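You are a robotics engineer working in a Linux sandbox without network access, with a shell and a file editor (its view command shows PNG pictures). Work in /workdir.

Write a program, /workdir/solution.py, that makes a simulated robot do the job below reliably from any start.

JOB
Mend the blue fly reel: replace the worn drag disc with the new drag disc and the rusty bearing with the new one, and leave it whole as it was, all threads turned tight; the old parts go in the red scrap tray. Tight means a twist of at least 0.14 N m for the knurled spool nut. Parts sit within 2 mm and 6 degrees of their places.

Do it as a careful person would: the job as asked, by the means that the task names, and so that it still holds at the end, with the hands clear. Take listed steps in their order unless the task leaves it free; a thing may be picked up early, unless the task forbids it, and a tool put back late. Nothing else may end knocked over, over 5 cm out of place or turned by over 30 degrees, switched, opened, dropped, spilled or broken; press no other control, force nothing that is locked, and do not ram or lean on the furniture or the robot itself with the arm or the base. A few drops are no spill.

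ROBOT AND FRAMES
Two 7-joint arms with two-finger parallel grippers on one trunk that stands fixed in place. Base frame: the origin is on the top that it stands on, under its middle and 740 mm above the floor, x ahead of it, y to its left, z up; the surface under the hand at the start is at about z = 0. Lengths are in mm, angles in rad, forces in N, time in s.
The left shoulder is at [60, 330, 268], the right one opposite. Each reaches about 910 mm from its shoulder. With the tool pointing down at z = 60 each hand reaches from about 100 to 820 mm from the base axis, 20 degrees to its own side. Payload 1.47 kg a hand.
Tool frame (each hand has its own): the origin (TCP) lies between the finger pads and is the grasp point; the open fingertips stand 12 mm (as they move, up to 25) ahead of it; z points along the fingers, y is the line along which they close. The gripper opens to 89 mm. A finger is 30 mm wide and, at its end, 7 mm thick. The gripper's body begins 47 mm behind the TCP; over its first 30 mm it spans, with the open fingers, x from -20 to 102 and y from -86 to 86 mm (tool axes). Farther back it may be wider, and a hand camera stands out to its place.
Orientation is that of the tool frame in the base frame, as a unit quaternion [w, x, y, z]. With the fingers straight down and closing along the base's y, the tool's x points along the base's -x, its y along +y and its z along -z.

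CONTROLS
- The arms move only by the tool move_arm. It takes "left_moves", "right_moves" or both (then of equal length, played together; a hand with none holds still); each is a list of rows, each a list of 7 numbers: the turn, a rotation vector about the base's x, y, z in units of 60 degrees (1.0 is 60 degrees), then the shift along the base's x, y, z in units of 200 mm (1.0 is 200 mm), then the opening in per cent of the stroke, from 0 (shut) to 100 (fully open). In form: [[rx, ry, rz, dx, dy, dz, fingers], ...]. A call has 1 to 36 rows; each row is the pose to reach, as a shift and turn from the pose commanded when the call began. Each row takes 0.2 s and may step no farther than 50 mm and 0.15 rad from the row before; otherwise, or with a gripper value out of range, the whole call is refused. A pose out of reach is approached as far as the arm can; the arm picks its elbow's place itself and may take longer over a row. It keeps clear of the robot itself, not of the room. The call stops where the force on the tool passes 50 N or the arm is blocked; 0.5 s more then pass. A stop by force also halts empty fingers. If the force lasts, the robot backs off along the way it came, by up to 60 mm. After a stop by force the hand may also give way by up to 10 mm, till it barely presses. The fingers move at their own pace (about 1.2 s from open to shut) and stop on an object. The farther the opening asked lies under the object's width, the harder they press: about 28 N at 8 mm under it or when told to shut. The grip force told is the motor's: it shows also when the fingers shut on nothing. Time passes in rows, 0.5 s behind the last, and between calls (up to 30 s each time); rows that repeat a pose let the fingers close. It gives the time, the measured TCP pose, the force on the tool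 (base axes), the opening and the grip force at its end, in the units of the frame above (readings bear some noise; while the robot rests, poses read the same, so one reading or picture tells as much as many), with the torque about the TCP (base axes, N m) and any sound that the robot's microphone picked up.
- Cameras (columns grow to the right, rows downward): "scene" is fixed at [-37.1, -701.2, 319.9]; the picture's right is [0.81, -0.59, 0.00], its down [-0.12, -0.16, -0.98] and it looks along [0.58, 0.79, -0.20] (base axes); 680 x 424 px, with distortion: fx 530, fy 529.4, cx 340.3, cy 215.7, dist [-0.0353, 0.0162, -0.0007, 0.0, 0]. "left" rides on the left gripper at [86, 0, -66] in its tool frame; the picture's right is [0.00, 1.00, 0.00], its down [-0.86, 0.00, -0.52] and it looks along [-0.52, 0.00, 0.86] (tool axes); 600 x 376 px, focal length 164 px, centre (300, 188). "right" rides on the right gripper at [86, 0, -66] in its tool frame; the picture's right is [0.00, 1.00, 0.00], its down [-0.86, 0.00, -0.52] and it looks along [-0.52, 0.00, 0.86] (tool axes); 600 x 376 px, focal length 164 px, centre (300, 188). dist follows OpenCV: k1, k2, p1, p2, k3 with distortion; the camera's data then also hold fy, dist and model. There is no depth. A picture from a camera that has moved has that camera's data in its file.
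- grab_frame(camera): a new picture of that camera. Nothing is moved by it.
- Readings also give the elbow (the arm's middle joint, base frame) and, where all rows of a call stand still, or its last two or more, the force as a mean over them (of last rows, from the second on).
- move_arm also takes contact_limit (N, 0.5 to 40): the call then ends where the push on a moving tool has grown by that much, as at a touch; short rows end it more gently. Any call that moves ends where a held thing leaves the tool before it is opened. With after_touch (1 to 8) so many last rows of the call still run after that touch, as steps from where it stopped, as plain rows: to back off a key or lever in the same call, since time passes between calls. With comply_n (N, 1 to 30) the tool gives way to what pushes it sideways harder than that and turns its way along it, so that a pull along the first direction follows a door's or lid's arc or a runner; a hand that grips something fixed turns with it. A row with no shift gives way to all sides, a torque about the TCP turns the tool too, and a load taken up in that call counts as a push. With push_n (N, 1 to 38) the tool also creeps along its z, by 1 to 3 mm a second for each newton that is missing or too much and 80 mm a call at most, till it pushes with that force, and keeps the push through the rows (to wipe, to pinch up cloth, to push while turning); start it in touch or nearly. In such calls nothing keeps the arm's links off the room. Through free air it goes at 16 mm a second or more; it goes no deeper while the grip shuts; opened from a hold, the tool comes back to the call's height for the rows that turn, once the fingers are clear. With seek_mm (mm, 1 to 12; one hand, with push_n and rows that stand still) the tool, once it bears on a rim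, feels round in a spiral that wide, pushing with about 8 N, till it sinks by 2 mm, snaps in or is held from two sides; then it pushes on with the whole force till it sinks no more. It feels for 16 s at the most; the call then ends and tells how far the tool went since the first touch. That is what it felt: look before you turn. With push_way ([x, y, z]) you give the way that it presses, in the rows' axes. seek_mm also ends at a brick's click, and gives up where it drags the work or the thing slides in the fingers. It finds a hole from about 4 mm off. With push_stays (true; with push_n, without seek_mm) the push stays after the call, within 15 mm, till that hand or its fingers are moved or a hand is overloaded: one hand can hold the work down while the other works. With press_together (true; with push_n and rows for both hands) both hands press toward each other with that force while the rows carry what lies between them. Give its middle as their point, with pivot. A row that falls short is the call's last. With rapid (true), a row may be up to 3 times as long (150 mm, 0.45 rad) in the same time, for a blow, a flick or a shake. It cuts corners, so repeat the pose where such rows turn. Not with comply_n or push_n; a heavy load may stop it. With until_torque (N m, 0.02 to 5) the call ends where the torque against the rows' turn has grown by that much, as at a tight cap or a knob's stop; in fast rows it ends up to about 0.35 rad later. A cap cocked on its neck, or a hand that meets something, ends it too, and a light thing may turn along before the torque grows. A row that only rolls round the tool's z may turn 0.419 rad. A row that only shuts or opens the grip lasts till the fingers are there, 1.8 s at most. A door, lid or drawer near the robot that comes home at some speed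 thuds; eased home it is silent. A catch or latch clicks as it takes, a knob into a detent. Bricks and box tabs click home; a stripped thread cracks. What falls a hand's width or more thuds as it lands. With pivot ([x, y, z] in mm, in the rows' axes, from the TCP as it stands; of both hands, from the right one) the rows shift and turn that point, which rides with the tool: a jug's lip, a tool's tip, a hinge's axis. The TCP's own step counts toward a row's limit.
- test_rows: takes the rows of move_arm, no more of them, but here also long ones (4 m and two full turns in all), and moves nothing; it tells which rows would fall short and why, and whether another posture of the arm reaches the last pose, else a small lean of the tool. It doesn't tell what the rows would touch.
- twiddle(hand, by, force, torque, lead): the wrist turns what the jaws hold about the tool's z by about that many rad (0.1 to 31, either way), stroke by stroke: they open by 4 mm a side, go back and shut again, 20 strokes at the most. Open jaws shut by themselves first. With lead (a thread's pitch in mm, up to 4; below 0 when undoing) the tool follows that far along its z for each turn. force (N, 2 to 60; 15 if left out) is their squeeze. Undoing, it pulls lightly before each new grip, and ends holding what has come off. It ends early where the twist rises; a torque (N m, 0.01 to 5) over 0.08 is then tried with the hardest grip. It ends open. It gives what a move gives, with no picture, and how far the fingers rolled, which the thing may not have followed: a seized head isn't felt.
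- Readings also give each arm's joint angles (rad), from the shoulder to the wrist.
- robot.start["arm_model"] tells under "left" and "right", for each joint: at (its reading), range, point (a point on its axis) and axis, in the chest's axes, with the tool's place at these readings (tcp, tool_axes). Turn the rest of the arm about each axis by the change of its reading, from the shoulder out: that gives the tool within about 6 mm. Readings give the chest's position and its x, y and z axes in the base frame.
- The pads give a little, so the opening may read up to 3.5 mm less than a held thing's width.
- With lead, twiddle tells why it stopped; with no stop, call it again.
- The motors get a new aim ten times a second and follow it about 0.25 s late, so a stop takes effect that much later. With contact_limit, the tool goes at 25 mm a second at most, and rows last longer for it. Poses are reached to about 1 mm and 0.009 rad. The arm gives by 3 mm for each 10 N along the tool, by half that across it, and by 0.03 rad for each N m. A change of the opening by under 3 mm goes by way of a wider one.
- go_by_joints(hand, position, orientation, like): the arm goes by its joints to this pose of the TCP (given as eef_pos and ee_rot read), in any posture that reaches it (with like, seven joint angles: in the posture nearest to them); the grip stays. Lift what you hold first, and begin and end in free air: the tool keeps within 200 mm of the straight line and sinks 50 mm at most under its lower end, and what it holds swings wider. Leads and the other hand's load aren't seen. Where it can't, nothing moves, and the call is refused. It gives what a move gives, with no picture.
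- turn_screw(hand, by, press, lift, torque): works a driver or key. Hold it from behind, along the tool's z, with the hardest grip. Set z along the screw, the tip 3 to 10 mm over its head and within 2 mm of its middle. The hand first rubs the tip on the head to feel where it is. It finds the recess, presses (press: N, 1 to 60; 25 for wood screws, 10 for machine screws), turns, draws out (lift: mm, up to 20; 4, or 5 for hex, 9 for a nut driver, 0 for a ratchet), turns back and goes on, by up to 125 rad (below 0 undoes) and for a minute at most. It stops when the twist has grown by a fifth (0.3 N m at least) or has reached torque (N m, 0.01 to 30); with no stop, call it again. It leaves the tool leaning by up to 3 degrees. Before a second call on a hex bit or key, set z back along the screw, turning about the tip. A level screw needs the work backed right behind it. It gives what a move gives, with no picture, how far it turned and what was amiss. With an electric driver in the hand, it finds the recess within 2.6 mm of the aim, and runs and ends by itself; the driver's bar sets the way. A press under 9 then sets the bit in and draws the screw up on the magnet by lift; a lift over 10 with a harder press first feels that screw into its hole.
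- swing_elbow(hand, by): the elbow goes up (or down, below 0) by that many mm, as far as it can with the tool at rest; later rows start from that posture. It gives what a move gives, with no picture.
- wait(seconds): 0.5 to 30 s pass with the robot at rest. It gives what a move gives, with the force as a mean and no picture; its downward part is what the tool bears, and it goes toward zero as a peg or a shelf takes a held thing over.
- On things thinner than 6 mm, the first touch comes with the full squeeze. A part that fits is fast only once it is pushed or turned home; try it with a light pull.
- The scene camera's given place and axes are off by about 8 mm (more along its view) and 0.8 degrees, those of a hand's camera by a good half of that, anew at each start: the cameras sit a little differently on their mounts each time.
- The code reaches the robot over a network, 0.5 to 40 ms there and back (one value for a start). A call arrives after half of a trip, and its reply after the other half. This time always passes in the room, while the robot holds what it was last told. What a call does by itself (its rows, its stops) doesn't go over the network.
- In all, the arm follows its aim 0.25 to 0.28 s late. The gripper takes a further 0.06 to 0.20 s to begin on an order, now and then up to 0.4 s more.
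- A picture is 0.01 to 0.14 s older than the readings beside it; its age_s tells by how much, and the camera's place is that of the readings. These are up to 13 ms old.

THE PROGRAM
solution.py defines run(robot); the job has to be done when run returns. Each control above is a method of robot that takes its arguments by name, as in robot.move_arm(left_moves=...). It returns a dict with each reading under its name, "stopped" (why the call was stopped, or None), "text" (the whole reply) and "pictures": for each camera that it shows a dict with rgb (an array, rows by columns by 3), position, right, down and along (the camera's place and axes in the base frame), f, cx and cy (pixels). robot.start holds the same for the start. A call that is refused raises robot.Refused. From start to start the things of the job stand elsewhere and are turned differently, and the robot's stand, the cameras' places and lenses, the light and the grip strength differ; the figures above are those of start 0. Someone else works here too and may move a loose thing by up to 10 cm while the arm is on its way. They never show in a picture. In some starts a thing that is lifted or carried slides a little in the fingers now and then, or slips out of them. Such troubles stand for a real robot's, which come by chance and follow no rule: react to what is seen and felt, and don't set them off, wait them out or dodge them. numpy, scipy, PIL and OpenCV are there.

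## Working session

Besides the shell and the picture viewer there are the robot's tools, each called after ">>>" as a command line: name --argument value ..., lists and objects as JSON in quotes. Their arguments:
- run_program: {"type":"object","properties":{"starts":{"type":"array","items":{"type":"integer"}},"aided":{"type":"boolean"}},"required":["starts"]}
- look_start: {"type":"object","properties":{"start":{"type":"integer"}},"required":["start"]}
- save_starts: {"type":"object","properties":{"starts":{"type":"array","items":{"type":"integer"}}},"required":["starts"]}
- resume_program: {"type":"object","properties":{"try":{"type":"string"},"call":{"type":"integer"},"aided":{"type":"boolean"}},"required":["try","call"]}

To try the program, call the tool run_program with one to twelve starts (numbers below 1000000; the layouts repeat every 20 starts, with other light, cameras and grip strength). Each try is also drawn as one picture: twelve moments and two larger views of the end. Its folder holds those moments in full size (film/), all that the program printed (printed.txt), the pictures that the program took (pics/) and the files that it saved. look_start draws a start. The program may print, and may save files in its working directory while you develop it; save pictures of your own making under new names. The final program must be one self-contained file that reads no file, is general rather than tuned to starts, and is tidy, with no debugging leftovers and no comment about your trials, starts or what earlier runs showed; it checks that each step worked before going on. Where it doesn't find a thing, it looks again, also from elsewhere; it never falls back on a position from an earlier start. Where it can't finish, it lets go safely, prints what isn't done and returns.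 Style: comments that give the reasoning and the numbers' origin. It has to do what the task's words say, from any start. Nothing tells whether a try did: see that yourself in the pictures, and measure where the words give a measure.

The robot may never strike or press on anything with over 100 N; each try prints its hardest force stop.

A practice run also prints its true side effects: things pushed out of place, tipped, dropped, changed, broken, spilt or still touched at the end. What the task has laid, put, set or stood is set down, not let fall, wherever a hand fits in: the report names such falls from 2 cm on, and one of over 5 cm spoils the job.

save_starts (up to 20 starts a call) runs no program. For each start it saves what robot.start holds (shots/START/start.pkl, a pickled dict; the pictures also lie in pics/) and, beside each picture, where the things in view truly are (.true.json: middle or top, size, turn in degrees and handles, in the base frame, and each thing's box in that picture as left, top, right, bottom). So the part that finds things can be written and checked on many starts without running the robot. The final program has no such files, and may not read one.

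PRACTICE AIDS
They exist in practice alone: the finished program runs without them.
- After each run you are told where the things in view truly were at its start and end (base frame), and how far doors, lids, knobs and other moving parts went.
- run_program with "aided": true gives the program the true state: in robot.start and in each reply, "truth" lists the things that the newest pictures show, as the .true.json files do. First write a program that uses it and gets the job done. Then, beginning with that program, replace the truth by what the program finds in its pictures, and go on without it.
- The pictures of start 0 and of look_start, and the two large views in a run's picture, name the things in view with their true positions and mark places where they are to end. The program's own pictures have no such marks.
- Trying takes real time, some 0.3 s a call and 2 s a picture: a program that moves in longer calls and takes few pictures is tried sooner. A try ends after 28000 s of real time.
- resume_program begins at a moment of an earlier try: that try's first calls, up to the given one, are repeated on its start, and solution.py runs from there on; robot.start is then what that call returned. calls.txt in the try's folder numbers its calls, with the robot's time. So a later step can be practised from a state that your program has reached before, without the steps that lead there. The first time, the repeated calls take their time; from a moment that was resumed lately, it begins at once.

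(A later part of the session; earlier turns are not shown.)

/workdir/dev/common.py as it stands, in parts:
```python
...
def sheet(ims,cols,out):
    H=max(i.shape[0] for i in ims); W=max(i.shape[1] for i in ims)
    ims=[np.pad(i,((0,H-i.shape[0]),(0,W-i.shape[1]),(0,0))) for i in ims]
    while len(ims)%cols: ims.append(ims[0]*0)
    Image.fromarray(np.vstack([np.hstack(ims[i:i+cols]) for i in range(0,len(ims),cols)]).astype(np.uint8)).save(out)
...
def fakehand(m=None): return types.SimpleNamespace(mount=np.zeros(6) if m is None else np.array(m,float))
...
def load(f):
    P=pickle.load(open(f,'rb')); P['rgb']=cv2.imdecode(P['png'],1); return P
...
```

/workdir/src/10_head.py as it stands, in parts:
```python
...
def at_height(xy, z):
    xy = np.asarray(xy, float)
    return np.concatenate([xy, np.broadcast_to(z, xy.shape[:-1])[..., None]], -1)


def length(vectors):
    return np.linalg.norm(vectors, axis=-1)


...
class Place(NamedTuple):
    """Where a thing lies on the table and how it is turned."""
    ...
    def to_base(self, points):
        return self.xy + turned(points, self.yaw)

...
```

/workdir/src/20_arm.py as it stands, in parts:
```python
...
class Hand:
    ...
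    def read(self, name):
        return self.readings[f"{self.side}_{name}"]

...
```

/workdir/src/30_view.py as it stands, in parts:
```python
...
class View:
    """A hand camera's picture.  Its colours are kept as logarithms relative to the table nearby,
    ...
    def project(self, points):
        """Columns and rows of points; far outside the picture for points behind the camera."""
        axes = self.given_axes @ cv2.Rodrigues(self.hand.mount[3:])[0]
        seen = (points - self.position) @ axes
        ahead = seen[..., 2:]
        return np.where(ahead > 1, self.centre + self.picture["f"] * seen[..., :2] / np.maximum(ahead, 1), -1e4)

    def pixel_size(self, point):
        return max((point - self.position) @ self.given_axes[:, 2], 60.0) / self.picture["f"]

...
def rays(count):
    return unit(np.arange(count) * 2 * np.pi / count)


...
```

```bash
cd /workdir; cat src/50_table.py src/60_crew.py
```

```text
# ------------------------------------------------------------------------------------- the bench

def on_robot(xy):
    """Whether places lie on the feet of the trunk and the arms."""
    return (length(xy) < 55) | (np.hypot(xy[..., 0] - SHOULDER[0], np.abs(xy[..., 1]) - SHOULDER[1]) < 75)


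class Bench:
    """What stands where.  Whatever was never seen as bare table and is no known low thing counts
    as being as tall as the leaflet, and beyond the table's edge there may be a wall."""
    CELL = 5.0

    def __init__(self, parts):
        self.parts = parts
        self.reel = self.tray = None
        self.kept = {}            # places that are kept free, and for which part
        self.cells = grid(np.array([350.0, 0.0]), 750.0, self.CELL)
        self.bare = np.zeros(self.cells.shape[:2], bool)
        self.from_tall = self.from_edge = np.zeros(self.bare.shape)

    def depth_in(self, region):
        return self.CELL * (ndimage.distance_transform_edt(region) - ndimage.distance_transform_edt(~region))

    def add(self, view):
        # Flat rays are left out, as a pixel covers too much table there, and so are those that
        # meet an arm, whose shaded white passes for table.
        camera = view.position
        usable = length(self.cells - camera[:2]) < 1.5 * camera[2]
        for y in (-SHOULDER[1], SHOULDER[1]):
            usable &= from_lines(np.array([SHOULDER[0], y]), camera[:2], self.cells) > 70
        self.bare |= usable & (view.sample(view.table, at_height(self.cells, 0.0)) > 0.5)
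        self.redraw()

    def redraw(self):
        low = self.bare.copy()
        if self.reel:
            low |= board_distance(self.reel, self.cells) < 20
        if self.tray:
            low |= self.tray.box_distance(self.cells, TRAY_HALF) < 15
        labels, _ = ndimage.label(~low)
        low |= np.bincount(labels.ravel())[labels] * self.CELL ** 2 < 80 ** 2      # small parts
        self.from_tall = self.depth_in(low & ~on_robot(self.cells))
        if low.any():
            hull = cv2.convexHull(cv2.findNonZero(np.uint8(low)))
            self.from_edge = self.depth_in(cv2.fillConvexPoly(np.uint8(low), hull, 1) > 0)

    def level_at(self, xy):
        """The height of what a loose part would lie on at these places."""
        level = np.zeros(xy.shape[:-1])
        if self.tray:
            level[self.tray.box_distance(xy, TRAY_HALF) < 0] = TRAY_FLOOR
        if self.reel:
            out = length(xy - self.reel.xy)
            level[board_distance(self.reel, xy) < 0] = BOARD_TOP
            level[out < FRAME_RADIUS] = FRAME_FLOOR
            for part in self.parts:
                if part.on_spindle:
                    level = np.where(out < part.radius, np.maximum(level, part.seat + part.face), level)
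        return level

    def in_tray(self, part):
        return part.level == TRAY_FLOOR and self.tray.box_distance(part.xy, TRAY_HALF) < -part.radius

    def lookup(self, field, xy):
        index = np.clip(np.round((xy - self.cells[0, 0]) / self.CELL).astype(int), 0, len(field) - 1)
        return field[index[..., 0], index[..., 1]]

    def things(self, xy, but):
        """For each thing on the table, its level distance from the places and its height."""
        things = [(self.lookup(self.from_tall, xy), LEAFLET_TOP), (self.lookup(self.from_edge, xy), np.inf)]
        if self.reel and "reel" not in but:
            things += [(board_distance(self.reel, xy), BOARD_TOP),
                       (self.reel.box_distance(xy, (65.0, 50.0), (15.0, 0.0)), REEL_TOP)]     # with its block
        if self.tray:
            things.append((np.abs(self.tray.box_distance(xy, TRAY_HALF) + 3) - 3, TRAY_RIM))
        return things + [(length(xy - part.xy) - part.radius, part.level + part.height) for part in self.parts
                         if part not in but and part.xy is not None and not part.on_spindle]

    def room(self, points, but):
        """For each point, the level distance to the nearest thing that stands as high as it."""
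        return np.min([np.where(points[..., 2] < 1.1 * top, distance, np.inf)
                       for distance, top in self.things(points[..., :2], but)], 0)

    def headroom(self, points, but):
        """How far the points could sink together before one met a thing under it or close by."""
        tops = np.max([np.where(distance < 12, top, 0.0) for distance, top in self.things(points[..., :2], but)], 0)
        return (points[..., 2] - tops).min()

    def room_for_hand(self, pose, gap, held):
        """The least room round the hand, leaving aside what it is reaching for."""
        under = [part for part in self.parts if part.xy is not None and length(part.xy - pose.xy) < 2]
        under += ["reel"] if self.reel and length(pose.xy - self.reel.xy) < FRAME_RADIUS else []
        return min(self.room(hand_outline(pose, gap), [held, *under]).min(), 100.0)

    def spots(self, part, strain):
        """Places to lay a part down, best first: near the reel, in easy reach ahead of the robot,
        with room for the fingers, and for the whole hand beside tall things."""
        xy = self.cells[::3, ::3][self.bare[::3, ::3]]
        beside = self.room(at_height(xy, 0.0), [part]) - part.radius
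        for other, spot in self.kept.items():
            if other is not part:
                beside = np.minimum(beside, length(xy - spot) - other.radius - part.radius)
        merit = (6 * np.minimum(beside, 45) + 30 * np.minimum(beside - 20, 0) - length(xy - self.reel.xy)
                 + 2 * np.minimum(self.lookup(self.from_tall, xy), 110) + 3 * np.minimum(length(xy), 170)
                 + 2 * np.minimum(xy[:, 0], 80) - 2 * strain(xy))
        return xy[np.argsort(-merit)]


# ------------------------------------------------------------------------ getting about and looking

def prefer(direction, weight):
    """A cost of headings that grows with their angle from a direction."""
    return lambda heading: weight * abs(wrap(heading - direction))


class Crew:
    """The two hands.  One works at a time, while the other waits high up."""

    def __init__(self, robot, bench):
        readings = dict(robot.start)
        self.hands = [Hand(robot, side, readings) for side in ("right", "left")]
        self.hand, self.bench = self.hands[0], bench
        self.held = None          # the part in the fingers
        self.hang = 0.0           # how far its underside is below the TCP
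        self.held_lean = 0.0      # the hand's lean at which that part is level
        self.seen = []            # the loose things in the newest picture
        self.start_views = [View(robot.start["pictures"][hand.side], hand) for hand in self.hands
                            if hand.side in robot.start["pictures"]]

    @property
    def travel_height(self):
        return OVER_REEL + (self.hang if self.held else tip_length(20.0))

    def least_height(self, pose):
        """A part is carried just clear of what is under it, so that it stays upright if it falls."""
        if not self.held:
            return self.travel_height
        rim = at_height(pose.xy + self.held.radius * rays(16), pose.z - self.hang)
        spare = self.bench.headroom(np.vstack([rim, hand_outline(pose, self.hand.gap)]), [self.held])
        return min(pose.z - spare + CLEARANCE, self.travel_height)

    def best_hand(self, *places):
        """The working hand, unless the other one is clearly better placed."""
        return min(self.hands, key=lambda hand: sum(map(hand.strain, places)) + 60 * (hand is not self.hand))

    def use(self, hand):
        if hand is not self.hand or hand.winding > 1.7:
            self.rest()
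            self.hand = hand

    def rest(self):
        """Parks the working hand.  Up there the arm has room to take its plain posture again."""
        pose = self.hand.rest_pose()
        self.approach(pose.xy, pose.z, cost=prefer(pose.heading, 100))
        if self.hand.winding > 0.75:
            self.hand.unwind()

    def rise(self):
        """Straight up till the hand can travel, gently while something may still be in the way."""
        hand = self.hand
        start = hand.pose
        top = min(self.least_height(start), max(hand.ceiling(start.xy, start.lean), start.z))
        for _ in range(3):
            if hand.pose.z > top - 3 or hand.go(start.at(top), step=10, contact_limit=20):
                return

    def stances(self, xy, z, low, shift, headings, cost):
        """Poses over a place, best first: with room round the hand down to the height low, the
        wrist not near its stop, and no more turning or leaning than needed."""
        hand, rated = self.hand, []
        azimuth = hand.azimuth(xy)
        for heading in [azimuth, *np.radians(np.arange(0, 360, 15))] if headings is None else headings:
            tcp = xy - shift * unit(heading)
            leans = [self.held_lean] if self.held else hand.leans(tcp, z)
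            for lean, wrist in product(leans, wrap(heading - azimuth) + np.array([-2 * np.pi, 0, 2 * np.pi])):
                # A lean only helps along the arm; the elbow helps the wrist a little past its stop.
                if abs(wrist) < (0.3 if lean else 3.6) and hand.ceiling(tcp, lean) >= z:
                    pose = Pose(tcp, z, azimuth + wrist, lean)
                    room = self.bench.room_for_hand(pose.at(low), hand.opening, self.held)
                    rated.append((3 * max(0, 30 - room) + 100 * max(0, abs(wrist) - 2.6) + 3 * abs(wrist)
                                  + 5 * abs(pose.heading - hand.pose.heading) + 500 * np.sqrt(abs(lean))
                                  + 0.2 * hand.strain(tcp) + cost(heading), pose))
        return [pose for _, pose in sorted(rated, key=lambda pair: pair[0])]

    def routes(self, goal):
        """Paths to a pose, best first: direct, drawn in towards the shoulder, or over everything."""
        hand, start = self.hand, self.hand.pose
        if self.held:
            start = start.at(max(start.z, self.travel_height))

        def drawn_in(pose, reach, z):
            xy = hand.shoulder + min(reach, hand.distance(pose.xy)) * unit(hand.azimuth(pose.xy))
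            return Pose(xy, z, pose.heading, *hand.leans(xy, z)[:1])

        def vias(reach, z):
            return [drawn_in(start, reach, z), drawn_in(goal, reach, z)]

        def toll(path):                   # what slips out over bare table is easy to pick up again
            over_things = self.bench.level_at(np.array([pose.xy for pose in path])) > 0
            return len(path) + (5 * over_things.sum() if self.held else 0)

        nearer, top = min(hand.distance(start.xy), hand.distance(goal.xy)), max(start.z, goal.z)
        options = [[], [start._replace(heading=goal.heading)], [goal._replace(heading=start.heading)],
                   vias(np.inf, top), *(vias(max(nearer - k, 250), top) for k in (0, 80, 160)),
                   vias(600, max(top, OVER_LEAFLET))]
        paths = [hand.path(start, *option, goal) for option in options]
        rooms = [self.room_along(path) for path in paths]
        paths = sorted((path for path, room in zip(paths, rooms) if room >= min(25.0, max(rooms)) - 5), key=toll)
        return (self.lowered(start, path) for path in paths) if self.held else paths

    def lowered(self, start, path):
        """A path as low as a held part may go."""
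        poses = [start, *self.hand.path(start, *path, step=19)]
        heights = [pose.z if pose.z > self.travel_height + 5 else self.least_height(pose) for pose in poses]
        return self.hand.path(self.hand.pose, *map(Pose.at, poses, ndimage.maximum_filter1d(heights, 3)), step=30)

    def approach(self, xy, z=None, low=None, shift=0.0, headings=None, cost=lambda heading: 0.0):
        """Brings the hand over a place, in a pose from which it can go straight down to low.
        With a shift, the point over the place lies that far from the tool towards the camera."""
        hand = self.hand
        z = z or self.travel_height
        low = low or z
        self.rise()
        for goal in self.stances(xy, z, low, shift, headings, cost):
            for path in self.routes(goal):
                objection = hand.test(path + hand.path(goal, goal.at(low)))
                if not objection:
                    self.travel(path)
                    return goal
                if "no clear posture" in objection:
                    break
        hand.barred.append(xy)
        raise Setback(f"the {hand.side} hand cannot get to {np.round(xy)}")

    def room_along(self, path):
        return min(self.bench.room_for_hand(pose, self.hand.opening, self.held) for pose in path)

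    def travel(self, path):
        """Follows a path, feeling its way if it is not known to be clear."""
        arrived = self.hand.play(path, **({} if self.room_along(path) > 5 else {"contact_limit": 6}))
        self.check_hold()
        if not arrived:
            raise Setback(f"the {self.hand.side} hand was held up on its way")

    def check_hold(self):
        """The fingers are told to shut 10 mm under a part's width, and do so if it is gone."""
        if self.held and self.hand.gap < self.held.width - 5:
            part, self.held = self.held, None
            part.xy = self.hand.pose.xy
            raise Setback(f"the {part.name} has left the fingers")

    def look(self, view=None, lost=None):
        """Takes a picture and notes where it shows the tray and the loose parts.  Unless a part
        is lost, it can only have been moved by about 100 mm, and not onto the reel."""
        bench, view = self.bench, view or self.hand.look()
        tray = spot_tray(view)
        bench.tray = tray or bench.tray
        bench.add(view)
        rated = []
        for part in bench.parts:
            if part.on_spindle or part is self.held:
                continue
            for merit, foot in spot_part(view, part, bench.level_at):
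                moved = 100.0 if part.xy is None or part is lost else length(foot[:2] - part.xy)
                if moved < 130 and (part is lost or foot[2] <= max(part.level, TRAY_FLOOR)):
                    rated.append((merit + 0.25 * (moved < 20), part, foot))
        self.seen = []
        for merit, part, foot in sorted(rated, key=lambda found: -found[0]):
            taken = any(other is part or length(other.foot - foot) < other.radius for other in self.seen)
            if merit > 0.55 and not taken and not on_robot(foot[:2]):       # other shapes stay under 0.5
                part.xy, part.level = foot[:2], foot[2]
                self.seen.append(part)
        self.seen += ["tray"] if tray else []
        return view

    def sweep(self, near=None, lost=None):
        """Takes one picture after another: from both sides of a place, then all over the table."""
        bench, places = self.bench, []
        if near is not None:
            z = 230.0 if bench.lookup(bench.from_tall, near) > 60 else OVER_LEAFLET
            hand = self.hand if self.held else self.best_hand(near)
            places += [(hand, near, z, turn) for turn in (1.5, -1.5)]
        for hand in sorted(self.hands, key=lambda hand: hand is not self.hand)[:1 if self.held else 2]:
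            for reach, azimuth in ((330, 0.9), (330, 0.2), (600, 0.6), (600, 0.0), (400, -0.7)):
                xy = hand.shoulder + reach * unit(-hand.sign * azimuth)
                if bench.lookup(bench.from_edge, xy) > 120:
                    places.append((hand, xy, OVER_LEAFLET, 0.0))
        for hand, xy, z, turn in places:
            self.use(hand)
            try:
                self.approach(xy, z, shift=50.0, cost=prefer(hand.azimuth(xy) + turn, 60))
            except Setback:
                continue
            yield self.look(lost=lost)

    def search(self, thing, last=None):
        """Looks for the tray or a part till a picture shows it."""
        if not any(thing in self.seen for _ in self.sweep(last, thing)):
            raise GiveUp(f"the {getattr(thing, 'name', thing)} is nowhere to be seen")

    def find_reel(self):
        """Brings both hands to rest, and looks for the reel on the way and then from nearer by."""
        found = [spot_reel(self.look(view)) for view in self.start_views]
        for hand in self.hands:           # up first: the hands may start close to each other
            hand.go(hand.pose.at(min(hand.rest_pose().z, hand.ceiling(hand.pose.xy))))
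        for hand in sorted(self.hands, key=lambda hand: -hand.sign * hand.position[1]):
            self.hand = hand
            self.rest()
            found.append(spot_reel(self.look()))
        merit, place = best(found)
        views = self.sweep(place.xy if merit > 0.25 else None)
        while merit < 0.45:               # a board that is half out of the picture stays under that
            view = next(views, None)
            if view is None:
                raise GiveUp("the reel is nowhere to be seen")
            merit, place = spot_reel(view)
        self.bench.reel = place
        self.bench.redraw()

    def measure_reel(self):
        """Calibrates the working hand's camera and the reel's place from three sides or more."""
        hand, views = self.hand, []
        for turn, z, shift in ((0.0, 170, 40), (2.1, 115, 0), (-2.1, 115, 0), (-1.0, 130, 0), (1.0, 130, 0)):
            xy = self.bench.reel.xy
            self.approach(xy, z, shift=shift, cost=prefer(hand.azimuth(xy) + turn, 200))
            views.append(self.look())
            place, misfit = calibrate(hand, views)
            if misfit < 0.3:              # a good fit leaves a tenth of a pixel
                self.bench.reel = place
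                if len(views) >= 3:
                    return views[0]
            else:
                views.pop()
                hand.mount = np.zeros(6)
        raise GiveUp("the reel cannot be measured")
```

```bash
cd /workdir; cat src/70_job.py; cat dev/hook.py dev/build.sh dev/resume.sh dev/inject.py
```

```text
# --------------------------------------------------------------------------------------- the job

class Repair(Crew):
    """The handling of the parts."""

    def __init__(self, robot):
        parts = reel_parts()
        super().__init__(robot, Bench(parts))
        self.nut, self.spool, self.old_bearing, self.clutch, self.old_disc, self.disc, self.bearing = parts
        self.handle = 0.0         # the direction in which the spool's handle stood at first
        self.nut_threaded = True

    def survey(self):
        """Finds everything before the reel is opened."""
        self.find_reel()
        self.use(max(self.hands, key=lambda hand: hand.strain(self.bench.reel.xy) + hand.sign))
        self.measure_reel()
        self.use(next(hand for hand in self.hands if hand is not self.hand))
        view = self.measure_reel()
        for part in self.bench.parts:
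            if part.on_spindle:
                part.xy, part.level = self.bench.reel.xy, part.seat
            elif part.xy is None:
                self.search(part)
        self.handle = spool_turn(view, self.spool)
        if not self.bench.tray:
            self.search("tray")
        self.bench.kept[self.spool] = self.best_spot(self.spool)        # it needs the most room

    def best_spot(self, part):
        return self.bench.spots(part, lambda xy: np.minimum(*(hand.strain(xy) for hand in self.hands)))[0]

    def lower(self, goal):
        """Takes the open fingers down round a part; a touch on the way means that they missed."""
        hand = self.hand
        hand.go(goal.at(hand.pose.z))
        for above in (14.0, 1.0):
            z = goal.z + above
            if hand.pose.z > z + 2 and not hand.go(goal.at(z), step=5, contact_limit=6) and hand.pose.z > z + 3:
                raise Setback("the fingers met something on their way down")
            hand.settle(goal.at(z - 1), tolerance=0.6 if above < 2 else 1.5)

    def grip_cost(self, part, blind):
        """Prefers a grip from which the wrist can turn the part the way it sits in the reel, for
        the spool one with the fingers on either side of its handle's direction, and a heading
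        unlike those from which the camera has failed to see the part."""
        azimuth = self.hand.azimuth(self.bench.reel.xy)

        def cost(heading):
            wrist = abs(wrap(heading - part.yaw - azimuth, part.period)) if part.period else 0.0
            beside_handle = abs(np.sin(heading - self.handle - part.yaw)) if part is self.spool else 0.0
            return (150 * max(0.0, wrist - 1.6) + 40 * beside_handle
                    + 100 * sum(abs(wrap(heading - other)) < 0.9 for other in blind))
        return cost

    def measure_turn(self, part):
        """The disc's steel hub shows its square only when seen from straight above."""
        self.approach(part.xy, shift=CAMERA_OUT - 15)
        view = self.look()
        if part in self.seen:
            part.yaw = square_turn(view, part) - self.bench.reel.yaw
        return part in self.seen and length(part.xy - view.position[:2]) < 45

    def hover(self, part):
        """Brings the fingers over a part till a picture from there shows it still under them."""
        blind = []
        for _ in range(6):
            self.use(self.best_hand(part.xy, *self.destination(part)))
            self.rise()
            self.hand.set_gap(part.width + (8 if part.level >= FRAME_FLOOR else 14))
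            if part is not self.disc or part.on_spindle or self.measure_turn(part):
                before = part.xy
                pose = self.approach(part.xy, low=part.level + part.grip_height + tip_length(part.width),
                                     cost=self.grip_cost(part, blind))
                if part.on_spindle:
                    return pose
                view = self.look()
                if part is self.spool and part in self.seen:
                    part.yaw = wrap(spool_turn(view, part) - self.handle)
                if part in self.seen and length(part.xy - before) < (3 if part.period else 12):
                    return pose._replace(xy=part.xy)
            if part not in self.seen:
                blind.append(self.hand.pose.heading)
                self.search(part, part.xy)
        raise Setback(f"the {part.name} does not stay in view")

    def destination(self, part):
        """The places to which the hand may have to take a part."""
        if part in (self.old_bearing, self.old_disc):
            return self.bench.tray.to_base([(-40, 0), (40, 0)])
        return [self.best_spot(part) if part.on_spindle else self.bench.reel.xy]

    def pick(self, part):
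        """Grips a part and lifts it.  Tells whether it is in the middle of upright fingers."""
        pose = self.hover(part)
        hand, tip = self.hand, tip_length(part.width)

        def grip(aside):
            tips = part.foot + [0, 0, part.grip_height + (15 - abs(aside)) * np.sin(abs(pose.lean))]
            tcp = tips - pose.rotation.apply([-aside, 0, tip])
            return pose._replace(xy=tcp[:2], z=tcp[2])

        # The fingers' corners are 15 mm from their middle.  Leaning fingers take the part near the
        # lower corner, and upright ones stand aside if something is in the way.
        aside = np.clip(60 * pose.lean, -10, 10) or max(
            (0, 5, -5, 10, -10), key=lambda aside: min(self.bench.room_for_hand(grip(aside), hand.gap, part), 4))
        pose = grip(aside)
        self.lower(pose)
        if part is self.nut and self.nut_threaded:
            hang = hand.pose.z - part.level
            self.unscrew()
        else:
            hand.set_gap(part.width - 10)
            hang = hand.pose.z - part.level
        if abs(hand.gap - part.width) > 3:
            hand.set_gap(part.width + 8)
            raise Setback(f"the fingers did not close on the {part.name}")
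        self.held, self.hang, self.held_lean, part.on_spindle = part, hang, pose.lean, False
        part.yaw -= hand.pose.heading           # while it is held, its turn counts from the hand's
        self.rise()
        self.check_hold()
        return aside == 0

    def unscrew(self):
        hand = self.hand
        for _ in range(6):                      # about six turns, and a call manages two and a half
            before = hand.pose.z
            reply = hand.call("twiddle", hand=hand.side, by=-31, force=25, lead=-THREAD_PITCH, torque=0.5)
            self.nut.level = min(self.nut.level + hand.pose.z - before, SPINDLE_TOP)
            if "come off" in (reply["stopped"] or ""):
                self.nut_threaded = False
                hand.set_gap(self.nut.width - 10)
                return
            hand.opening = hand.gap
        raise Setback("the spool nut does not come off")

    def release(self, spread):
        part, hand = self.held, self.hand
        part.yaw = wrap(part.yaw + hand.pose.heading)
        hand.set_gap(part.width + spread)
        self.held = None
        self.rise()

    def set_down(self, pose, level):
        """Lowers the held part till it bears, and lets go if that is at the height expected."""
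        part, hand, z = self.held, self.hand, level + self.hang
        if hand.go(pose.at(z + 5), step=5, contact_limit=4):
            hand.go(pose.at(z - 6), step=1.5, contact_limit=3)
        self.check_hold()
        if hand.pose.z > z + 7:
            raise Setback(f"the {part.name} met something on its way down")
        part.xy, part.level = hand.pose.xy + self.hang * np.tan(pose.lean) * unit(pose.heading), level
        self.release(7)

    def lay_aside(self):
        """Lays the held part on free table."""
        spots = self.bench.spots(self.held, self.hand.strain)
        for _ in range(5):
            spot, spots = spots[0], spots[length(spots - spots[0]) > 60]
            try:
                pose = self.approach(spot, low=self.hang)
                return self.set_down(pose, 0.0)
            except Setback:
                if not self.held:
                    raise
        raise GiveUp(f"there is no place to lay the {self.held.name} down")

    def put_aside(self, part):
        if part.on_spindle or part.level > 0:
            self.pick(part)
            self.lay_aside()

    def look_at_tray(self):
        for _ in range(4):
            tray = self.bench.tray
            self.approach(tray.xy, shift=30.0, cost=lambda heading: 50 * abs(np.cos(heading - tray.yaw)))
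            self.look()
            if "tray" not in self.seen:
                self.search("tray", tray.xy)
            elif length(self.bench.tray.xy - tray.xy) < 30:
                return
        raise Setback("the tray does not stay in view")

    def scrap(self, part):
        """Sets an old part down in the tray: the disc in one half, the bearing in the other, with
        the fingers opening along the tray's length."""
        self.pick(part)
        self.look_at_tray()
        tray = self.bench.tray
        spots = [tray.to_base([side * (17 if part is self.old_disc else 34), 0]) for side in (-1, 1)]
        other = self.old_bearing if part is self.old_disc else self.old_disc
        spot = max(spots, key=lambda xy: length(xy - other.xy) if other in self.seen else -self.hand.distance(xy))
        pose = self.approach(spot, low=TRAY_FLOOR + self.hang, cost=lambda heading: 50 * abs(np.cos(heading - tray.yaw)))
        self.set_down(pose, TRAY_FLOOR)
        self.look_at_tray()
        if part not in self.seen or not self.bench.in_tray(part):
            raise Setback(f"the {part.name} does not show in the tray")

    def present(self, part, wrist=None):
        """Fetches a part and holds it just over the spindle, turned as it sits in the reel, or
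        with the wrist wound back by a given angle."""
        if not self.pick(part):                 # an awkward grip is changed on free table
            self.lay_aside()
            self.pick(part)
        hand, xy = self.hand, self.bench.reel.xy
        expected = hand.position - [0, 0, self.hang]
        offset = (fit_part(hand.look(), part, expected, 12.0) - expected)[:2] @ unit(hand.pose.heading)
        self.check_hold()
        if abs(offset) > 3.5:
            raise Setback(f"the {part.name} sits {abs(offset):.0f} mm off in the fingers")
        headings = np.arange(0, 6.2, part.period) - part.yaw if part.period else None
        cost = prefer(hand.azimuth(xy) + (wrist or 0), 100 if wrist else 0)
        pose = self.approach(xy, low=part.seat + self.hang, shift=offset / 2, headings=headings, cost=cost)
        pose = pose.at(SPINDLE_TOP + 3 + self.hang)
        if hand.go(pose, step=4, contact_limit=4):
            hand.settle(pose)
        self.check_hold()
        return pose

    def check_seated(self, part):
        part.xy, part.level, part.on_spindle = self.bench.reel.xy, part.seat, True
        self.hand.set_gap(STROKE)
        view = self.look()
        foot = fit_part(view, part, part.foot, 2.0)
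        if likeness(view, part, foot, slice(2, 8)) < 0.4:      # the spindle hides some of it
            part.on_spindle = False
            raise Setback(f"the {part.name} does not show in its place")
        return view

    def push_on(self, level):
        """Pushes the held part down the spindle, feeling for the hole if it bears above a level.
        Feeling round with a part that is home would only work it out of the fingers."""
        hand = self.hand
        rows = int(hand.pose.z - self.hang - level) // 3 + 5        # in free air it creeps 3 mm a row
        for options in ({"rows": rows}, {"seek_mm": 4}, {"seek_mm": 4}):
            hand.press(5, **options)
            self.check_hold()
            if hand.pose.z - self.hang < level + 2.5:
                return True
        return False

    def fit(self, part):
        """Puts a part on the spindle; the height at which it bears tells that it is home.  A disc
        that rests on top of its square seat is tried a little turned."""
        pose, hand = self.present(part), self.hand
        for turn in (0, 5, -5, 11, -11) if part is self.disc else (0,):
            if turn:
                hand.go(pose._replace(z=hand.pose.z + 3, heading=pose.heading + np.radians(turn)), step=3)
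            if self.push_on(part.seat):
                self.release(7)
                return self.check_seated(part)
        raise Setback(f"the {part.name} does not go down to its seat")

    def screw_on(self, nut):
        """Starts the nut by half a turn under a light push, so that it holds when the fingers
        first open, then runs it down and tightens it."""
        if self.nut_threaded:
            self.pick(nut)
            self.lay_aside()
        self.present(nut, wrist=1.4)
        hand = self.hand
        hand.press(6, seek_mm=2)
        self.check_hold()
        hand.press(6, turn=-2.9, rows=10, until_torque=0.12)
        self.check_hold()
        self.held, self.nut_threaded = None, True
        nut.on_spindle, nut.xy, nut.level = True, self.bench.reel.xy, SPINDLE_TOP - 1
        hand.set_gap(nut.width + 8)
        for _ in range(5):
            # The fingers are kept high on the nut, or they would push the spool's handle round.
            hand.settle(hand.pose._replace(xy=nut.xy, z=nut.level + 3.7 + tip_length(nut.width)))
            reply = hand.call("twiddle", hand=hand.side, by=31, force=20, lead=THREAD_PITCH, torque=NUT_TORQUE)
            hand.opening = hand.gap
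            nut.level = max(nut.level - THREAD_PITCH * reply["fingers rolled"] / (2 * np.pi), nut.seat)
            if reply["stopped"]:
                break
        self.rise()
        if "torque asked" not in (reply["stopped"] or "") or nut.level > nut.seat + 1.5:
            raise Setback(f"the spool nut did not run down and tighten ({reply['stopped']})")
        self.check_seated(nut)

    def turn_back(self, spool):
        """The spool runs free, so if it has been turned, its handle is led back loosely."""
        hand = self.hand
        for _ in range(3):
            self.approach(spool.xy, shift=CAMERA_OUT - 15)
            now = spool_turn(self.look(), spool)
            error = wrap(now - self.handle)
            if abs(error) < np.radians(4):
                return
            hand.set_gap(HANDLE_WIDTH + 14)
            z = SPOOL_FACE + 12 + tip_length(HANDLE_WIDTH)
            pose = self.approach(spool.xy + HANDLE_ORBIT * unit(now), low=z, headings=(now, now + np.pi))
            self.lower(pose.at(z))
            hand.set_gap(HANDLE_WIDTH)
            turns = np.linspace(0, -np.clip(error, -1.2, 1.2), int(abs(error) / 0.05) + 2)[1:]
            hand.play([Pose(spool.xy + HANDLE_ORBIT * unit(now + turn), z, pose.heading + turn) for turn in turns],
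                      contact_limit=4)
            hand.set_gap(HANDLE_WIDTH + 14)
        raise GiveUp("the spool's handle does not stay where it stood")

    def recover(self, part):
        """Frees the hand after a setback and finds the part again."""
        self.rise()
        if self.held:
            self.lay_aside()
        elif not part.on_spindle:
            self.search(part, part.xy)

    def insist(self, step, part):
        for attempt in range(7):
            try:
                if attempt:
                    self.recover(part)
                return step(part)
            except Setback as setback:
                print(f"Trying again: {setback}.")
        raise GiveUp(f"no attempt with the {part.name} worked")

    def steps(self):
        return [("take off the", self.put_aside, self.nut), ("take off the", self.put_aside, self.spool),
                ("scrap the", self.scrap, self.old_bearing), ("take off the", self.put_aside, self.clutch),
                ("scrap the", self.scrap, self.old_disc), ("fit the", self.fit, self.disc),
                ("fit the", self.fit, self.clutch), ("fit the", self.fit, self.bearing),
                ("fit the", self.fit, self.spool), ("tighten the", self.screw_on, self.nut),
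                ("turn back the", self.turn_back, self.spool)]


def run(robot):
    repair = Repair(robot)
    steps = repair.steps()
    try:
        repair.survey()
        while steps:
            repair.insist(*steps[0][1:])
            steps.pop(0)
        print("The reel is mended and the old parts are in the tray.")
    except (GiveUp, Setback, robot.Refused) as reason:
        print(f"Stopped: {reason}. Not done: {', '.join(f'{verb} {part.name}' for verb, _, part in steps)}.")
    try:
        if repair.held:
            repair.lay_aside()
        repair.rest()
    except (GiveUp, Setback, robot.Refused) as reason:
        print(f"The hand could not be cleared: {reason}.")


# ================================================================= DEV HOOK (not in the final file)
import pickle as _pk, time as _time, traceback as _tb
_TN={'spool nut':'knurled spool nut','spool':'reel spool'}
_L=None; _S={'n':0,'truth':{},'rep':None,'calls':0,'clock':0}
def _log(*a):
    global _L
    if _L is None: _L=open('log.txt','w')
    print('[%d %.0f]'%(_S['calls'],_S['clock']),*a,file=_L,flush=True)
def _f(x,n=1): return np.round(np.asarray(x,float),n).tolist()
class _Robot:
    def __init__(s,r): s.r=r; s.start=r.start; s.Refused=r.Refused
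    def __getattr__(s,name):
        fn=getattr(s.r,name)
        def call(**kw):
            try: rep=fn(**kw)
            except s.r.Refused as e:
                _log('REFUSED',name,e); raise
            _S['calls']+=1; _S['clock']=rep.get('clock',_S['clock'])
            side=kw.get('hand') or kw.get('camera') or ('left' if 'left_moves' in kw else 'right')
            opt={k:(v if not isinstance(v,list) else len(v)) for k,v in kw.items() if k not in('hand',)}
            if name=='grab_frame':
                _S['truth']={t['name']:t for t in rep.get('truth') or []}
            elif name=='test_rows':
                if 'every row' not in rep['text']: _log('  test',rep['text'][-230:].replace('\n',' '))
            elif name!='wait':
                R=Rotation.from_quat(np.roll(rep[side+'_ee_rot'],-1)).apply([1,0,0])
                extra=[l for l in rep['text'].split('\n') if not l.startswith(('clock','left_','right_','chest','right joints','left joints','stopped'))]
                _log('  .',name,side[0],' '.join(f'{k[:7]}={v}' for k,v in opt.items()),rep[side+'_eef_pos'],'h%.0f'%np.degrees(angle_of(R)),'F',rep[side+'_ft_force'],'g',rep[side+'_finger_gap'],'el',_f(rep[side+'_elbow'],0),'j',_f(np.array(rep[side+'_joint angles'])[[0,1,2,6]]),rep['stopped'] or '',*extra)
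            return rep
        return call
_look0=Hand.look
def _look(self):
    v=_look0(self); _S['n']+=1; rp=_S['rep']
    P={k:x for k,x in v.picture.items() if k!='rgb'}
    P.update(png=cv2.imencode('.png',np.asarray(v.picture['rgb']))[1],truth=list(_S['truth'].values()),mount=self.mount.copy(),side=self.side,tcp=self.position,gap=self.gap,heading=self.pose.heading,
             held=rp.held.name if rp.held else None,hang=rp.hang,reel=rp.bench.reel and tuple(rp.bench.reel),tray=rp.bench.tray and tuple(rp.bench.tray),parts=[(p.name,p.on_spindle,p.xy,p.level) for p in rp.bench.parts],why=[f.name for f in _tb.extract_stack()[-8:-1] if f.name not in('w','_look','look','_clook')][-1])
    _pk.dump(P,open('v%03d.pkl'%_S['n'],'wb'))
    msg=''
    if rp.held:
        t=_S['truth'].get(_TN.get(rp.held.name,rp.held.name))
        if t: msg='HELD true offset %s dz %.1f tilt %s yaw %s'%(_f(turned(np.array(t['centre'][:2])-self.position[:2],-self.pose.heading)),t['foot_top_z'][0]-(self.position[2]-rp.hang),t['tilt'],t['yaw'])
    _log('PIC v%03d'%_S['n'],P['why'],msg)
    return v
Hand.look=_look
_clook0=Crew.look
def _clook(self,*a,**k):
    v=_clook0(self,*a,**k); out=[]
    for p in self.bench.parts:
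        t=_S['truth'].get(_TN.get(p.name,p.name))
        if p in self.seen: out.append(f"{p.name} {_f(p.foot,0)}"+(f" e{_f(p.xy-t['centre'][:2])}" if t else ' NO-TRUTH' if _S['truth'] else '')+(f" TILT{t['tilt']}" if t and t['tilt']>3 else ''))
        elif t and not p.on_spindle and p is not self.held and length(v.position[:2]-t['centre'][:2])<0.8*v.position[2]: out.append(f"(unseen {p.name} {t['centre']} t{t['tilt']})")
    if 'tray' in self.seen:
        t=_S['truth'].get('scrap tray'); out.append(f"tray {_f(self.bench.tray.xy,0)}"+(f" e{_f(self.bench.tray.xy-t['centre'][:2])}" if t else ''))
    _log('   sees',' | '.join(out)); return v
Crew.look=_clook
def _wrap(cls,name,after=None):
    fn=getattr(cls,name)
    def w(self,*a,**k):
        _log(name.upper(),self.hand.side,*[x.name if isinstance(x,Part) else _f(x,0) for x in a if isinstance(x,(Part,np.ndarray))])
        try: r=fn(self,*a,**k)
        except (Setback,GiveUp) as e:
            _log('!!',name,repr(e)); raise
        if after: after(self,r,*a)
        return r
    setattr(cls,name,w)
def _seated(self,v,part):
    f=fit_part(v,part,part.foot,2.0)
    _log('SEATED',part.name,'likeness %.2f'%likeness(v,part,f,slice(2,8)),[(n[:9],t['centre'][:2],t['foot_top_z'],t['yaw'],t['tilt']) for n,t in _S['truth'].items() if 'centre' in t and length(self.bench.reel.xy-t['centre'][:2])<50])
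for _n in ('put_aside','scrap','fit','screw_on','search','recover','pick','lay_aside','rest','present','turn_back'): _wrap(Repair,_n)
_wrap(Repair,'measure_reel',lambda s,r:_log('REEL',_f(s.bench.reel.xy,2),_f(np.degrees(s.bench.reel.yaw),2),'mount',_f(s.hand.mount[:3]),_f(np.degrees(s.hand.mount[3:]),2)))
_wrap(Repair,'measure_turn',lambda s,r,p:_log('TURN',r,_f(np.degrees(p.yaw)),'true',_f(wrap((_S['truth'].get(p.name) or {'yaw':np.nan})['yaw'],90))))
_wrap(Repair,'check_seated',_seated)
_init0=Repair.__init__
def _init(self,robot): _init0(self,robot); _S['rep']=self
Repair.__init__=_init
_insist0=Repair.insist; _steps0=Repair.steps
def _dump(self,lost=None):
    _pk.dump(dict(step=_S['step'],calls=_S['calls'],lost=lost,
        parts=[dict(p.__dict__) for p in self.bench.parts] and [{k:v for k,v in p.__dict__.items() if k in ('on_spindle','xy','level','yaw')} for p in self.bench.parts],
        reel=tuple(self.bench.reel),tray=tuple(self.bench.tray),bare=np.packbits(self.bench.bare),mounts=[h.mount for h in self.hands],side=self.hand.side,handle=self.handle,nut=self.nut_threaded),open('%s%04d.pkl'%('lost' if lost else 'state',_S['calls']),'wb'))
_recover0=Repair.recover
def _recover(self,part):
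    if not self.held: _dump(self,part.name)
    return _recover0(self,part)
Repair.recover=_recover
def _insist(self,step,part):
    _log('STEP',part.name,'cpu %.0f'%_time.process_time())
    _S['step']=[i for i,(_,s,p) in enumerate(_steps0(self)) if s==step and p is part][0]; _dump(self)
    return _insist0(self,step,part)
Repair.insist=_insist
_run0=run
def run(robot):
    _S['truth']={t['name']:t for t in robot.start.get('truth') or []}
    try: _run0(_Robot(robot))
    except Exception:
        _log(_tb.format_exc()); print('CRASH',_tb.format_exc()[-300:])
    finally:
        b=_S['rep'].bench; cv2.imwrite('map.png',np.dstack([b.bare*255,np.clip(b.from_tall*2,0,255),(b.from_tall<=0)*255]).astype(np.uint8)[::-1,::-1]); _log('END cpu %.0f'%_time.process_time())
#!/bin/sh
# build.sh        -> solution.py with the logging hook;  build.sh final -> without
cd /workdir; cat src/*.py > solution.py; [ "$1" = final ] || cat dev/hook.py >> solution.py
python -m py_compile solution.py && wc -l solution.py
#!/bin/sh
# resume.sh runs/xxx/stateNNNN.pkl  -> solution.py that starts from that saved state (resume_program at call NNNN)
cd /workdir; dev/build.sh
cat >> solution.py <<EOF
import base64 as _b64
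_ST=_pk.loads(_b64.b64decode("$(base64 -w0 $1)"))
def _survey(self):
    b=self.bench
    for p,d in zip(b.parts,_ST['parts']):
        for k in ('on_spindle','xy','level','yaw'): setattr(p,k,d[k])
    b.reel=Place(*_ST['reel']); b.tray=Place(*_ST['tray']); b.bare=np.unpackbits(_ST['bare'])[:b.bare.size].reshape(b.bare.shape)>0
    for h,m in zip(self.hands,_ST['mounts']):
        h.mount=m; h.opening=h.gap
        if h.side==_ST['side']: self.hand=h
    self.handle=_ST['handle']; self.nut_threaded=_ST['nut']; self.look()
Repair.survey=_survey
Repair.steps=lambda s:_steps0(s)[_ST['step']:]
_run1=run
def run(robot):
    robot.start.update(robot.wait(seconds=0.5)); robot.start['pictures']={}; _S['calls']=_ST['calls']+1
    _run1(robot)
EOF
# ---- dev: drops things on purpose
import random as _rnd
_INJ={'first':_rnd.choice(_FIRST),'step':-1,'left':0,'target':None}
_call0=Hand.call
def _call(self,control,**kw):
    rp=_S['rep']; key=self.side+'_moves'
    if control=='move_arm' and rp.held and _INJ['left']>0 and 'push_n' not in kw and _tb.extract_stack()[-3].name=='travel':
        rows=kw[key]; pos=self.aim_position+200*np.array(rows)[:,3:6]
        d=length(pos[:,:2]-rp.bench.reel.xy); T=_INJ['target']
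        ok=[i for i in range(len(rows)) if abs(d[i]-T)<11 and pos[i,2]-rp.hang>50]
        if ok:
            _INJ['left']-=1; _INJ['target']=_rnd.uniform(*_RANGE); i=ok[0]
            rows=[list(r) for r in rows[:i+1]]
            _call0(self,control,**{key:rows})
            _call0(self,control,**{key:[[0]*6+[100*(self.gap+8)/STROKE]]}); self.robot.wait(seconds=1.0)
            rep=dict(_call0(self,control,**{key:[[0]*6+[100*self.opening/STROKE]]})); rep['stopped']='dropped'
            self.look(); t=_S['truth'].get(_TN.get(rp.held.name,rp.held.name))
            _log('DROP',rp.held.name,'at d=%.0f'%d[i],t and ('-> d=%.0f'%length(t['centre'][:2]-rp.bench.reel.xy),t['centre'],t['foot_top_z'],'tilt',t['tilt']))
            return rep
    return _call0(self,control,**kw)
Hand.call=_call
_insist1=Repair.insist
def _insist(self,step,part):
    _INJ['step']+=1
    _INJ['left']=_PER if _INJ['step']>=_INJ['first'] else 0; _INJ['target']=_rnd.uniform(*_RANGE)
    return _insist1(self,step,part)
Repair.insist=_insist
```

```bash
cd /workdir; cat dev/common.py dev/crop.py dev/show.py; ls runs | tail -30 | tr '\n' ' '; python - <<'E'
import pickle,glob
P=pickle.load(open(sorted(glob.glob('runs/020_start41/v*.pkl'))[22],'rb'))
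for t in P['truth']: print({k:v for k,v in t.items() if k not in('box',)})
E
```

```text
import sys,pickle,glob,types,json,os,time
from PIL import Image
exec(''.join(open(f).read() for f in sorted(glob.glob('/workdir/src/*.py'))))
np.set_printoptions(suppress=True,linewidth=200,precision=2)
def tr(T,name):
    for t in T or []:
        if name==t['name']: return t
def sheet(ims,cols,out):
    H=max(i.shape[0] for i in ims); W=max(i.shape[1] for i in ims)
    ims=[np.pad(i,((0,H-i.shape[0]),(0,W-i.shape[1]),(0,0))) for i in ims]
    while len(ims)%cols: ims.append(ims[0]*0)
    Image.fromarray(np.vstack([np.hstack(ims[i:i+cols]) for i in range(0,len(ims),cols)]).astype(np.uint8)).save(out)
TN={'spool nut':'knurled spool nut','spool':'reel spool'}
def fakehand(m=None): return types.SimpleNamespace(mount=np.zeros(6) if m is None else np.array(m,float))
def start_truth(i):
    T={}
    for c in ('scene','left','right'):
        for t in json.load(open(f'/workdir/shots/{i}/pics/000_{c}.true.json'))['things']: T[t['name']]=t
    return T
M0=[2.1,-2.1,-7,*np.radians([.45,-.46,-.39])]
def overlay(v,part,foot,size=300,label='',gain=1.5,extra=None):
    c=v.project(foot+[0,0,part.face/2]); half=max(14,1.5*part.radius/v.pixel_size(foot)); sc=size/(2*half)
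    M=np.array([[sc,0,size/2-sc*c[0]],[0,sc,size/2-sc*c[1]]])
    im=cv2.warpAffine(v.rgb,M,(size,size),flags=cv2.INTER_CUBIC); im=np.clip(255*(np.maximum(im,0)/max(np.percentile(im,99.5),1))**0.7,0,255).astype(np.uint8)
    for f,col in ((foot,(0,255,0)),(extra,(255,0,255))):
        if f is None: continue
        for r,z in [(part.radius,0),(part.radius,part.face)]+[(r,part.face) for r in part.rings]:
            for p in v.project(f+at_height(r*rays(24),z)):
                q=M@[*p,1]
                if abs(q).max()<1e4: cv2.circle(im,tuple(int(round(x)) for x in q),1,col,-1)
    cv2.putText(im,label,(3,14),0,0.45,(255,255,0),1)
    return im
def load(f):
    P=pickle.load(open(f,'rb')); P['rgb']=cv2.imdecode(P['png'],1); return P
def _shows(self, points): return bool((np.abs(self.project(points) - self.centre) < self.centre - 2).all())
View.shows=_shows
# crop.py out.png run.start:part[:from[:n]] ... -> crops round the true place of a part, nearest views first
import sys; args=sys.argv[1:]
exec(open('/workdir/dev/common.py').read())
ims=[]
for a in args[1:]:
    q=a.split(':'); d,n=q[:2]; k0=int(q[2]) if len(q)>2 else 0; N=int(q[3]) if len(q)>3 else 3
    fs=sorted(glob.glob(f"/workdir/runs/{d.replace('.','_start')}/v*.pkl"))[k0-1 if k0>0 else k0:]
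    p=[p for p in reel_parts() if p.name.replace(' ','').startswith(n) and (n!='spool' or p.name=='spool')][0]; c=0
    for f in fs:
        P=load(f); t=tr(P['truth'],TN.get(p.name,p.name))
        if not t: continue
        v=View(P,fakehand(P['mount'])); m=np.array(t['centre'])
        if not v.shows(m): continue
        size=210; cc=v.project(m); half=max(20,max(2*p.radius,45)/v.pixel_size(m)); sc=size/(2*half)
        im=cv2.warpAffine(v.rgb,np.array([[sc,0,size/2-sc*cc[0]],[0,sc,size/2-sc*cc[1]]]),(size,size),flags=cv2.INTER_CUBIC)
        im=np.clip(255*(np.maximum(im,0)/max(np.percentile(im,99.5),1))**0.7,0,255).astype(np.uint8)
        cv2.putText(im,f"{d}/{f[-7:-4]} t{t['tilt']} z{v.position[2]:.0f}",(3,14),0,0.45,(255,255,0),1); ims.append(im); c+=1
        if c>=N: break
sheet(ims,6,args[0])
# show.py out.png part:run.start/NNN ...
import sys; sys.argv,args=sys.argv[:1],sys.argv[1:]
__name__='x'; exec(open('/workdir/dev/t_data.py').read())
ims=[]
for a in args[1:]:
    n,r=a.split(':'); d,k=r.split('/'); P=load(f"/workdir/runs/{d.replace('.','_start')}/v{k}.pkl"); v=View(P,fakehand(P['mount'])); b=state(P)
    p=[p for p in b.parts if p.name.replace(' ','').startswith(n) and (n!='spool' or p.name=='spool')][0]; t=tr(P['truth'],TN.get(p.name,p.name))
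    foot=np.array([*t['centre'][:2],t['foot_top_z'][0]]) if t else p.foot; g=fit_part(v,p,foot,4)
    ims.append(overlay(v,p,g,200,f"{r} {likeness(v,p,g):.2f}"))
sheet(ims,6,args[0])
017_start30 017_start31 017_start32 017_start34 017_start36 017_start37 018_start0 019_start40 019_start42 019_start44 019_start45 019_start48 019_start50 019_start51 019_start52 019_start53 019_start54 019_start56 019_start57 020_start41 020_start46 020_start47 020_start49 020_start55 020_start58 020_start59 020_start62 020_start64 020_start65 020_start71 {'name': 'new drag disc', 'centre': [248.0, 0.0, 30.0], 'size': [50.0, 50.0, 9.0], 'yaw': 180.0, 'tilt': 0, 'foot_top_z': [25.0, 34.0]}
{'name': 'clutch plate', 'centre': [248.0, 0.0, 40.0], 'size': [48.0, 48.0, 11.0], 'yaw': -90.0, 'tilt': 0, 'foot_top_z': [34.0, 45.0]}
{'name': 'new bearing', 'centre': [218.0, -255.0, 4.0], 'size': [22.0, 22.0, 7.0], 'yaw': -37.0, 'tilt': 0, 'foot_top_z': [0.0, 7.0]}
{'name': 'reel spool', 'centre': [320.0, -225.0, 24.0], 'size': [100.0, 100.0, 48.0], 'yaw': -90.0, 'tilt': 0, 'foot_top_z': [0.0, 49.0]}
{'name': 'knurled spool nut', 'centre': [274.0, 150.0, 6.0], 'size': [28.0, 28.0, 12.0], 'yaw': -30.0, 'tilt': 0, 'foot_top_z': [0.0, 12.0]}
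{'name': 'red scrap tray', 'top': [348.0, 300.0, 4.0], 'size': [128.0, 88.0], 'yaw': -93.0}
{'name': 'reel leaflet', 'centre': [499.0, -112.0, 133.0], 'size': [420.0, 193.0, 265.0], 'yaw': -80.0, 'tilt': 0, 'foot_top_z': [0.0, 265.0]}
```

```bash
cd /workdir; python - <<'E'
exec(open('dev/common.py').read())
ims=[]
# views of the open frame from different angles
got=[]
for f in sorted(glob.glob('runs/020_start*/v*.pkl'))+sorted(glob.glob('runs/017_start*/v*.pkl')):
    P=pickle.load(open(f,'rb'))
    on=[n for n,o,_,_ in P['parts'] if o]
    if P['reel'] and len(on)<=1:
        d=length(np.array(P['position'][:2])-P['reel'][0]); 
        if 60<d<260 and P['position'][2]<200: got.append((d,f,len(on)))
got.sort()
print(len(got))
for d,f,n in got[::max(1,len(got)//30)]:
    P=load(f); v=View(P,fakehand(P['mount'])); reel=Place(*P['reel']); m=at_height(reel.to_base([12,0]),35)
    if not v.shows(at_height(reel.to_base(60*rays(8)+[12,0]),35)): continue
    size=400; cc=v.project(m); half=75/v.pixel_size(m); sc=size/(2*half); M=np.array([[sc,0,size/2-sc*cc[0]],[0,sc,size/2-sc*cc[1]]])
    im=cv2.warpAffine(v.rgb,M,(size,size),flags=cv2.INTER_CUBIC); im=np.clip(255*(np.maximum(im,0)/np.percentile(im,99.5))**0.7,0,255).astype(np.uint8)
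    cv2.putText(im,f"{f[5:]} d{d:.0f}",(3,14),0,0.45,(255,255,0),1); ims.append(im)
print(len(ims)); sheet(ims[::max(1,len(ims)//8)][:8],4,'pics/frame.png')
E
```

```text
108
27
```

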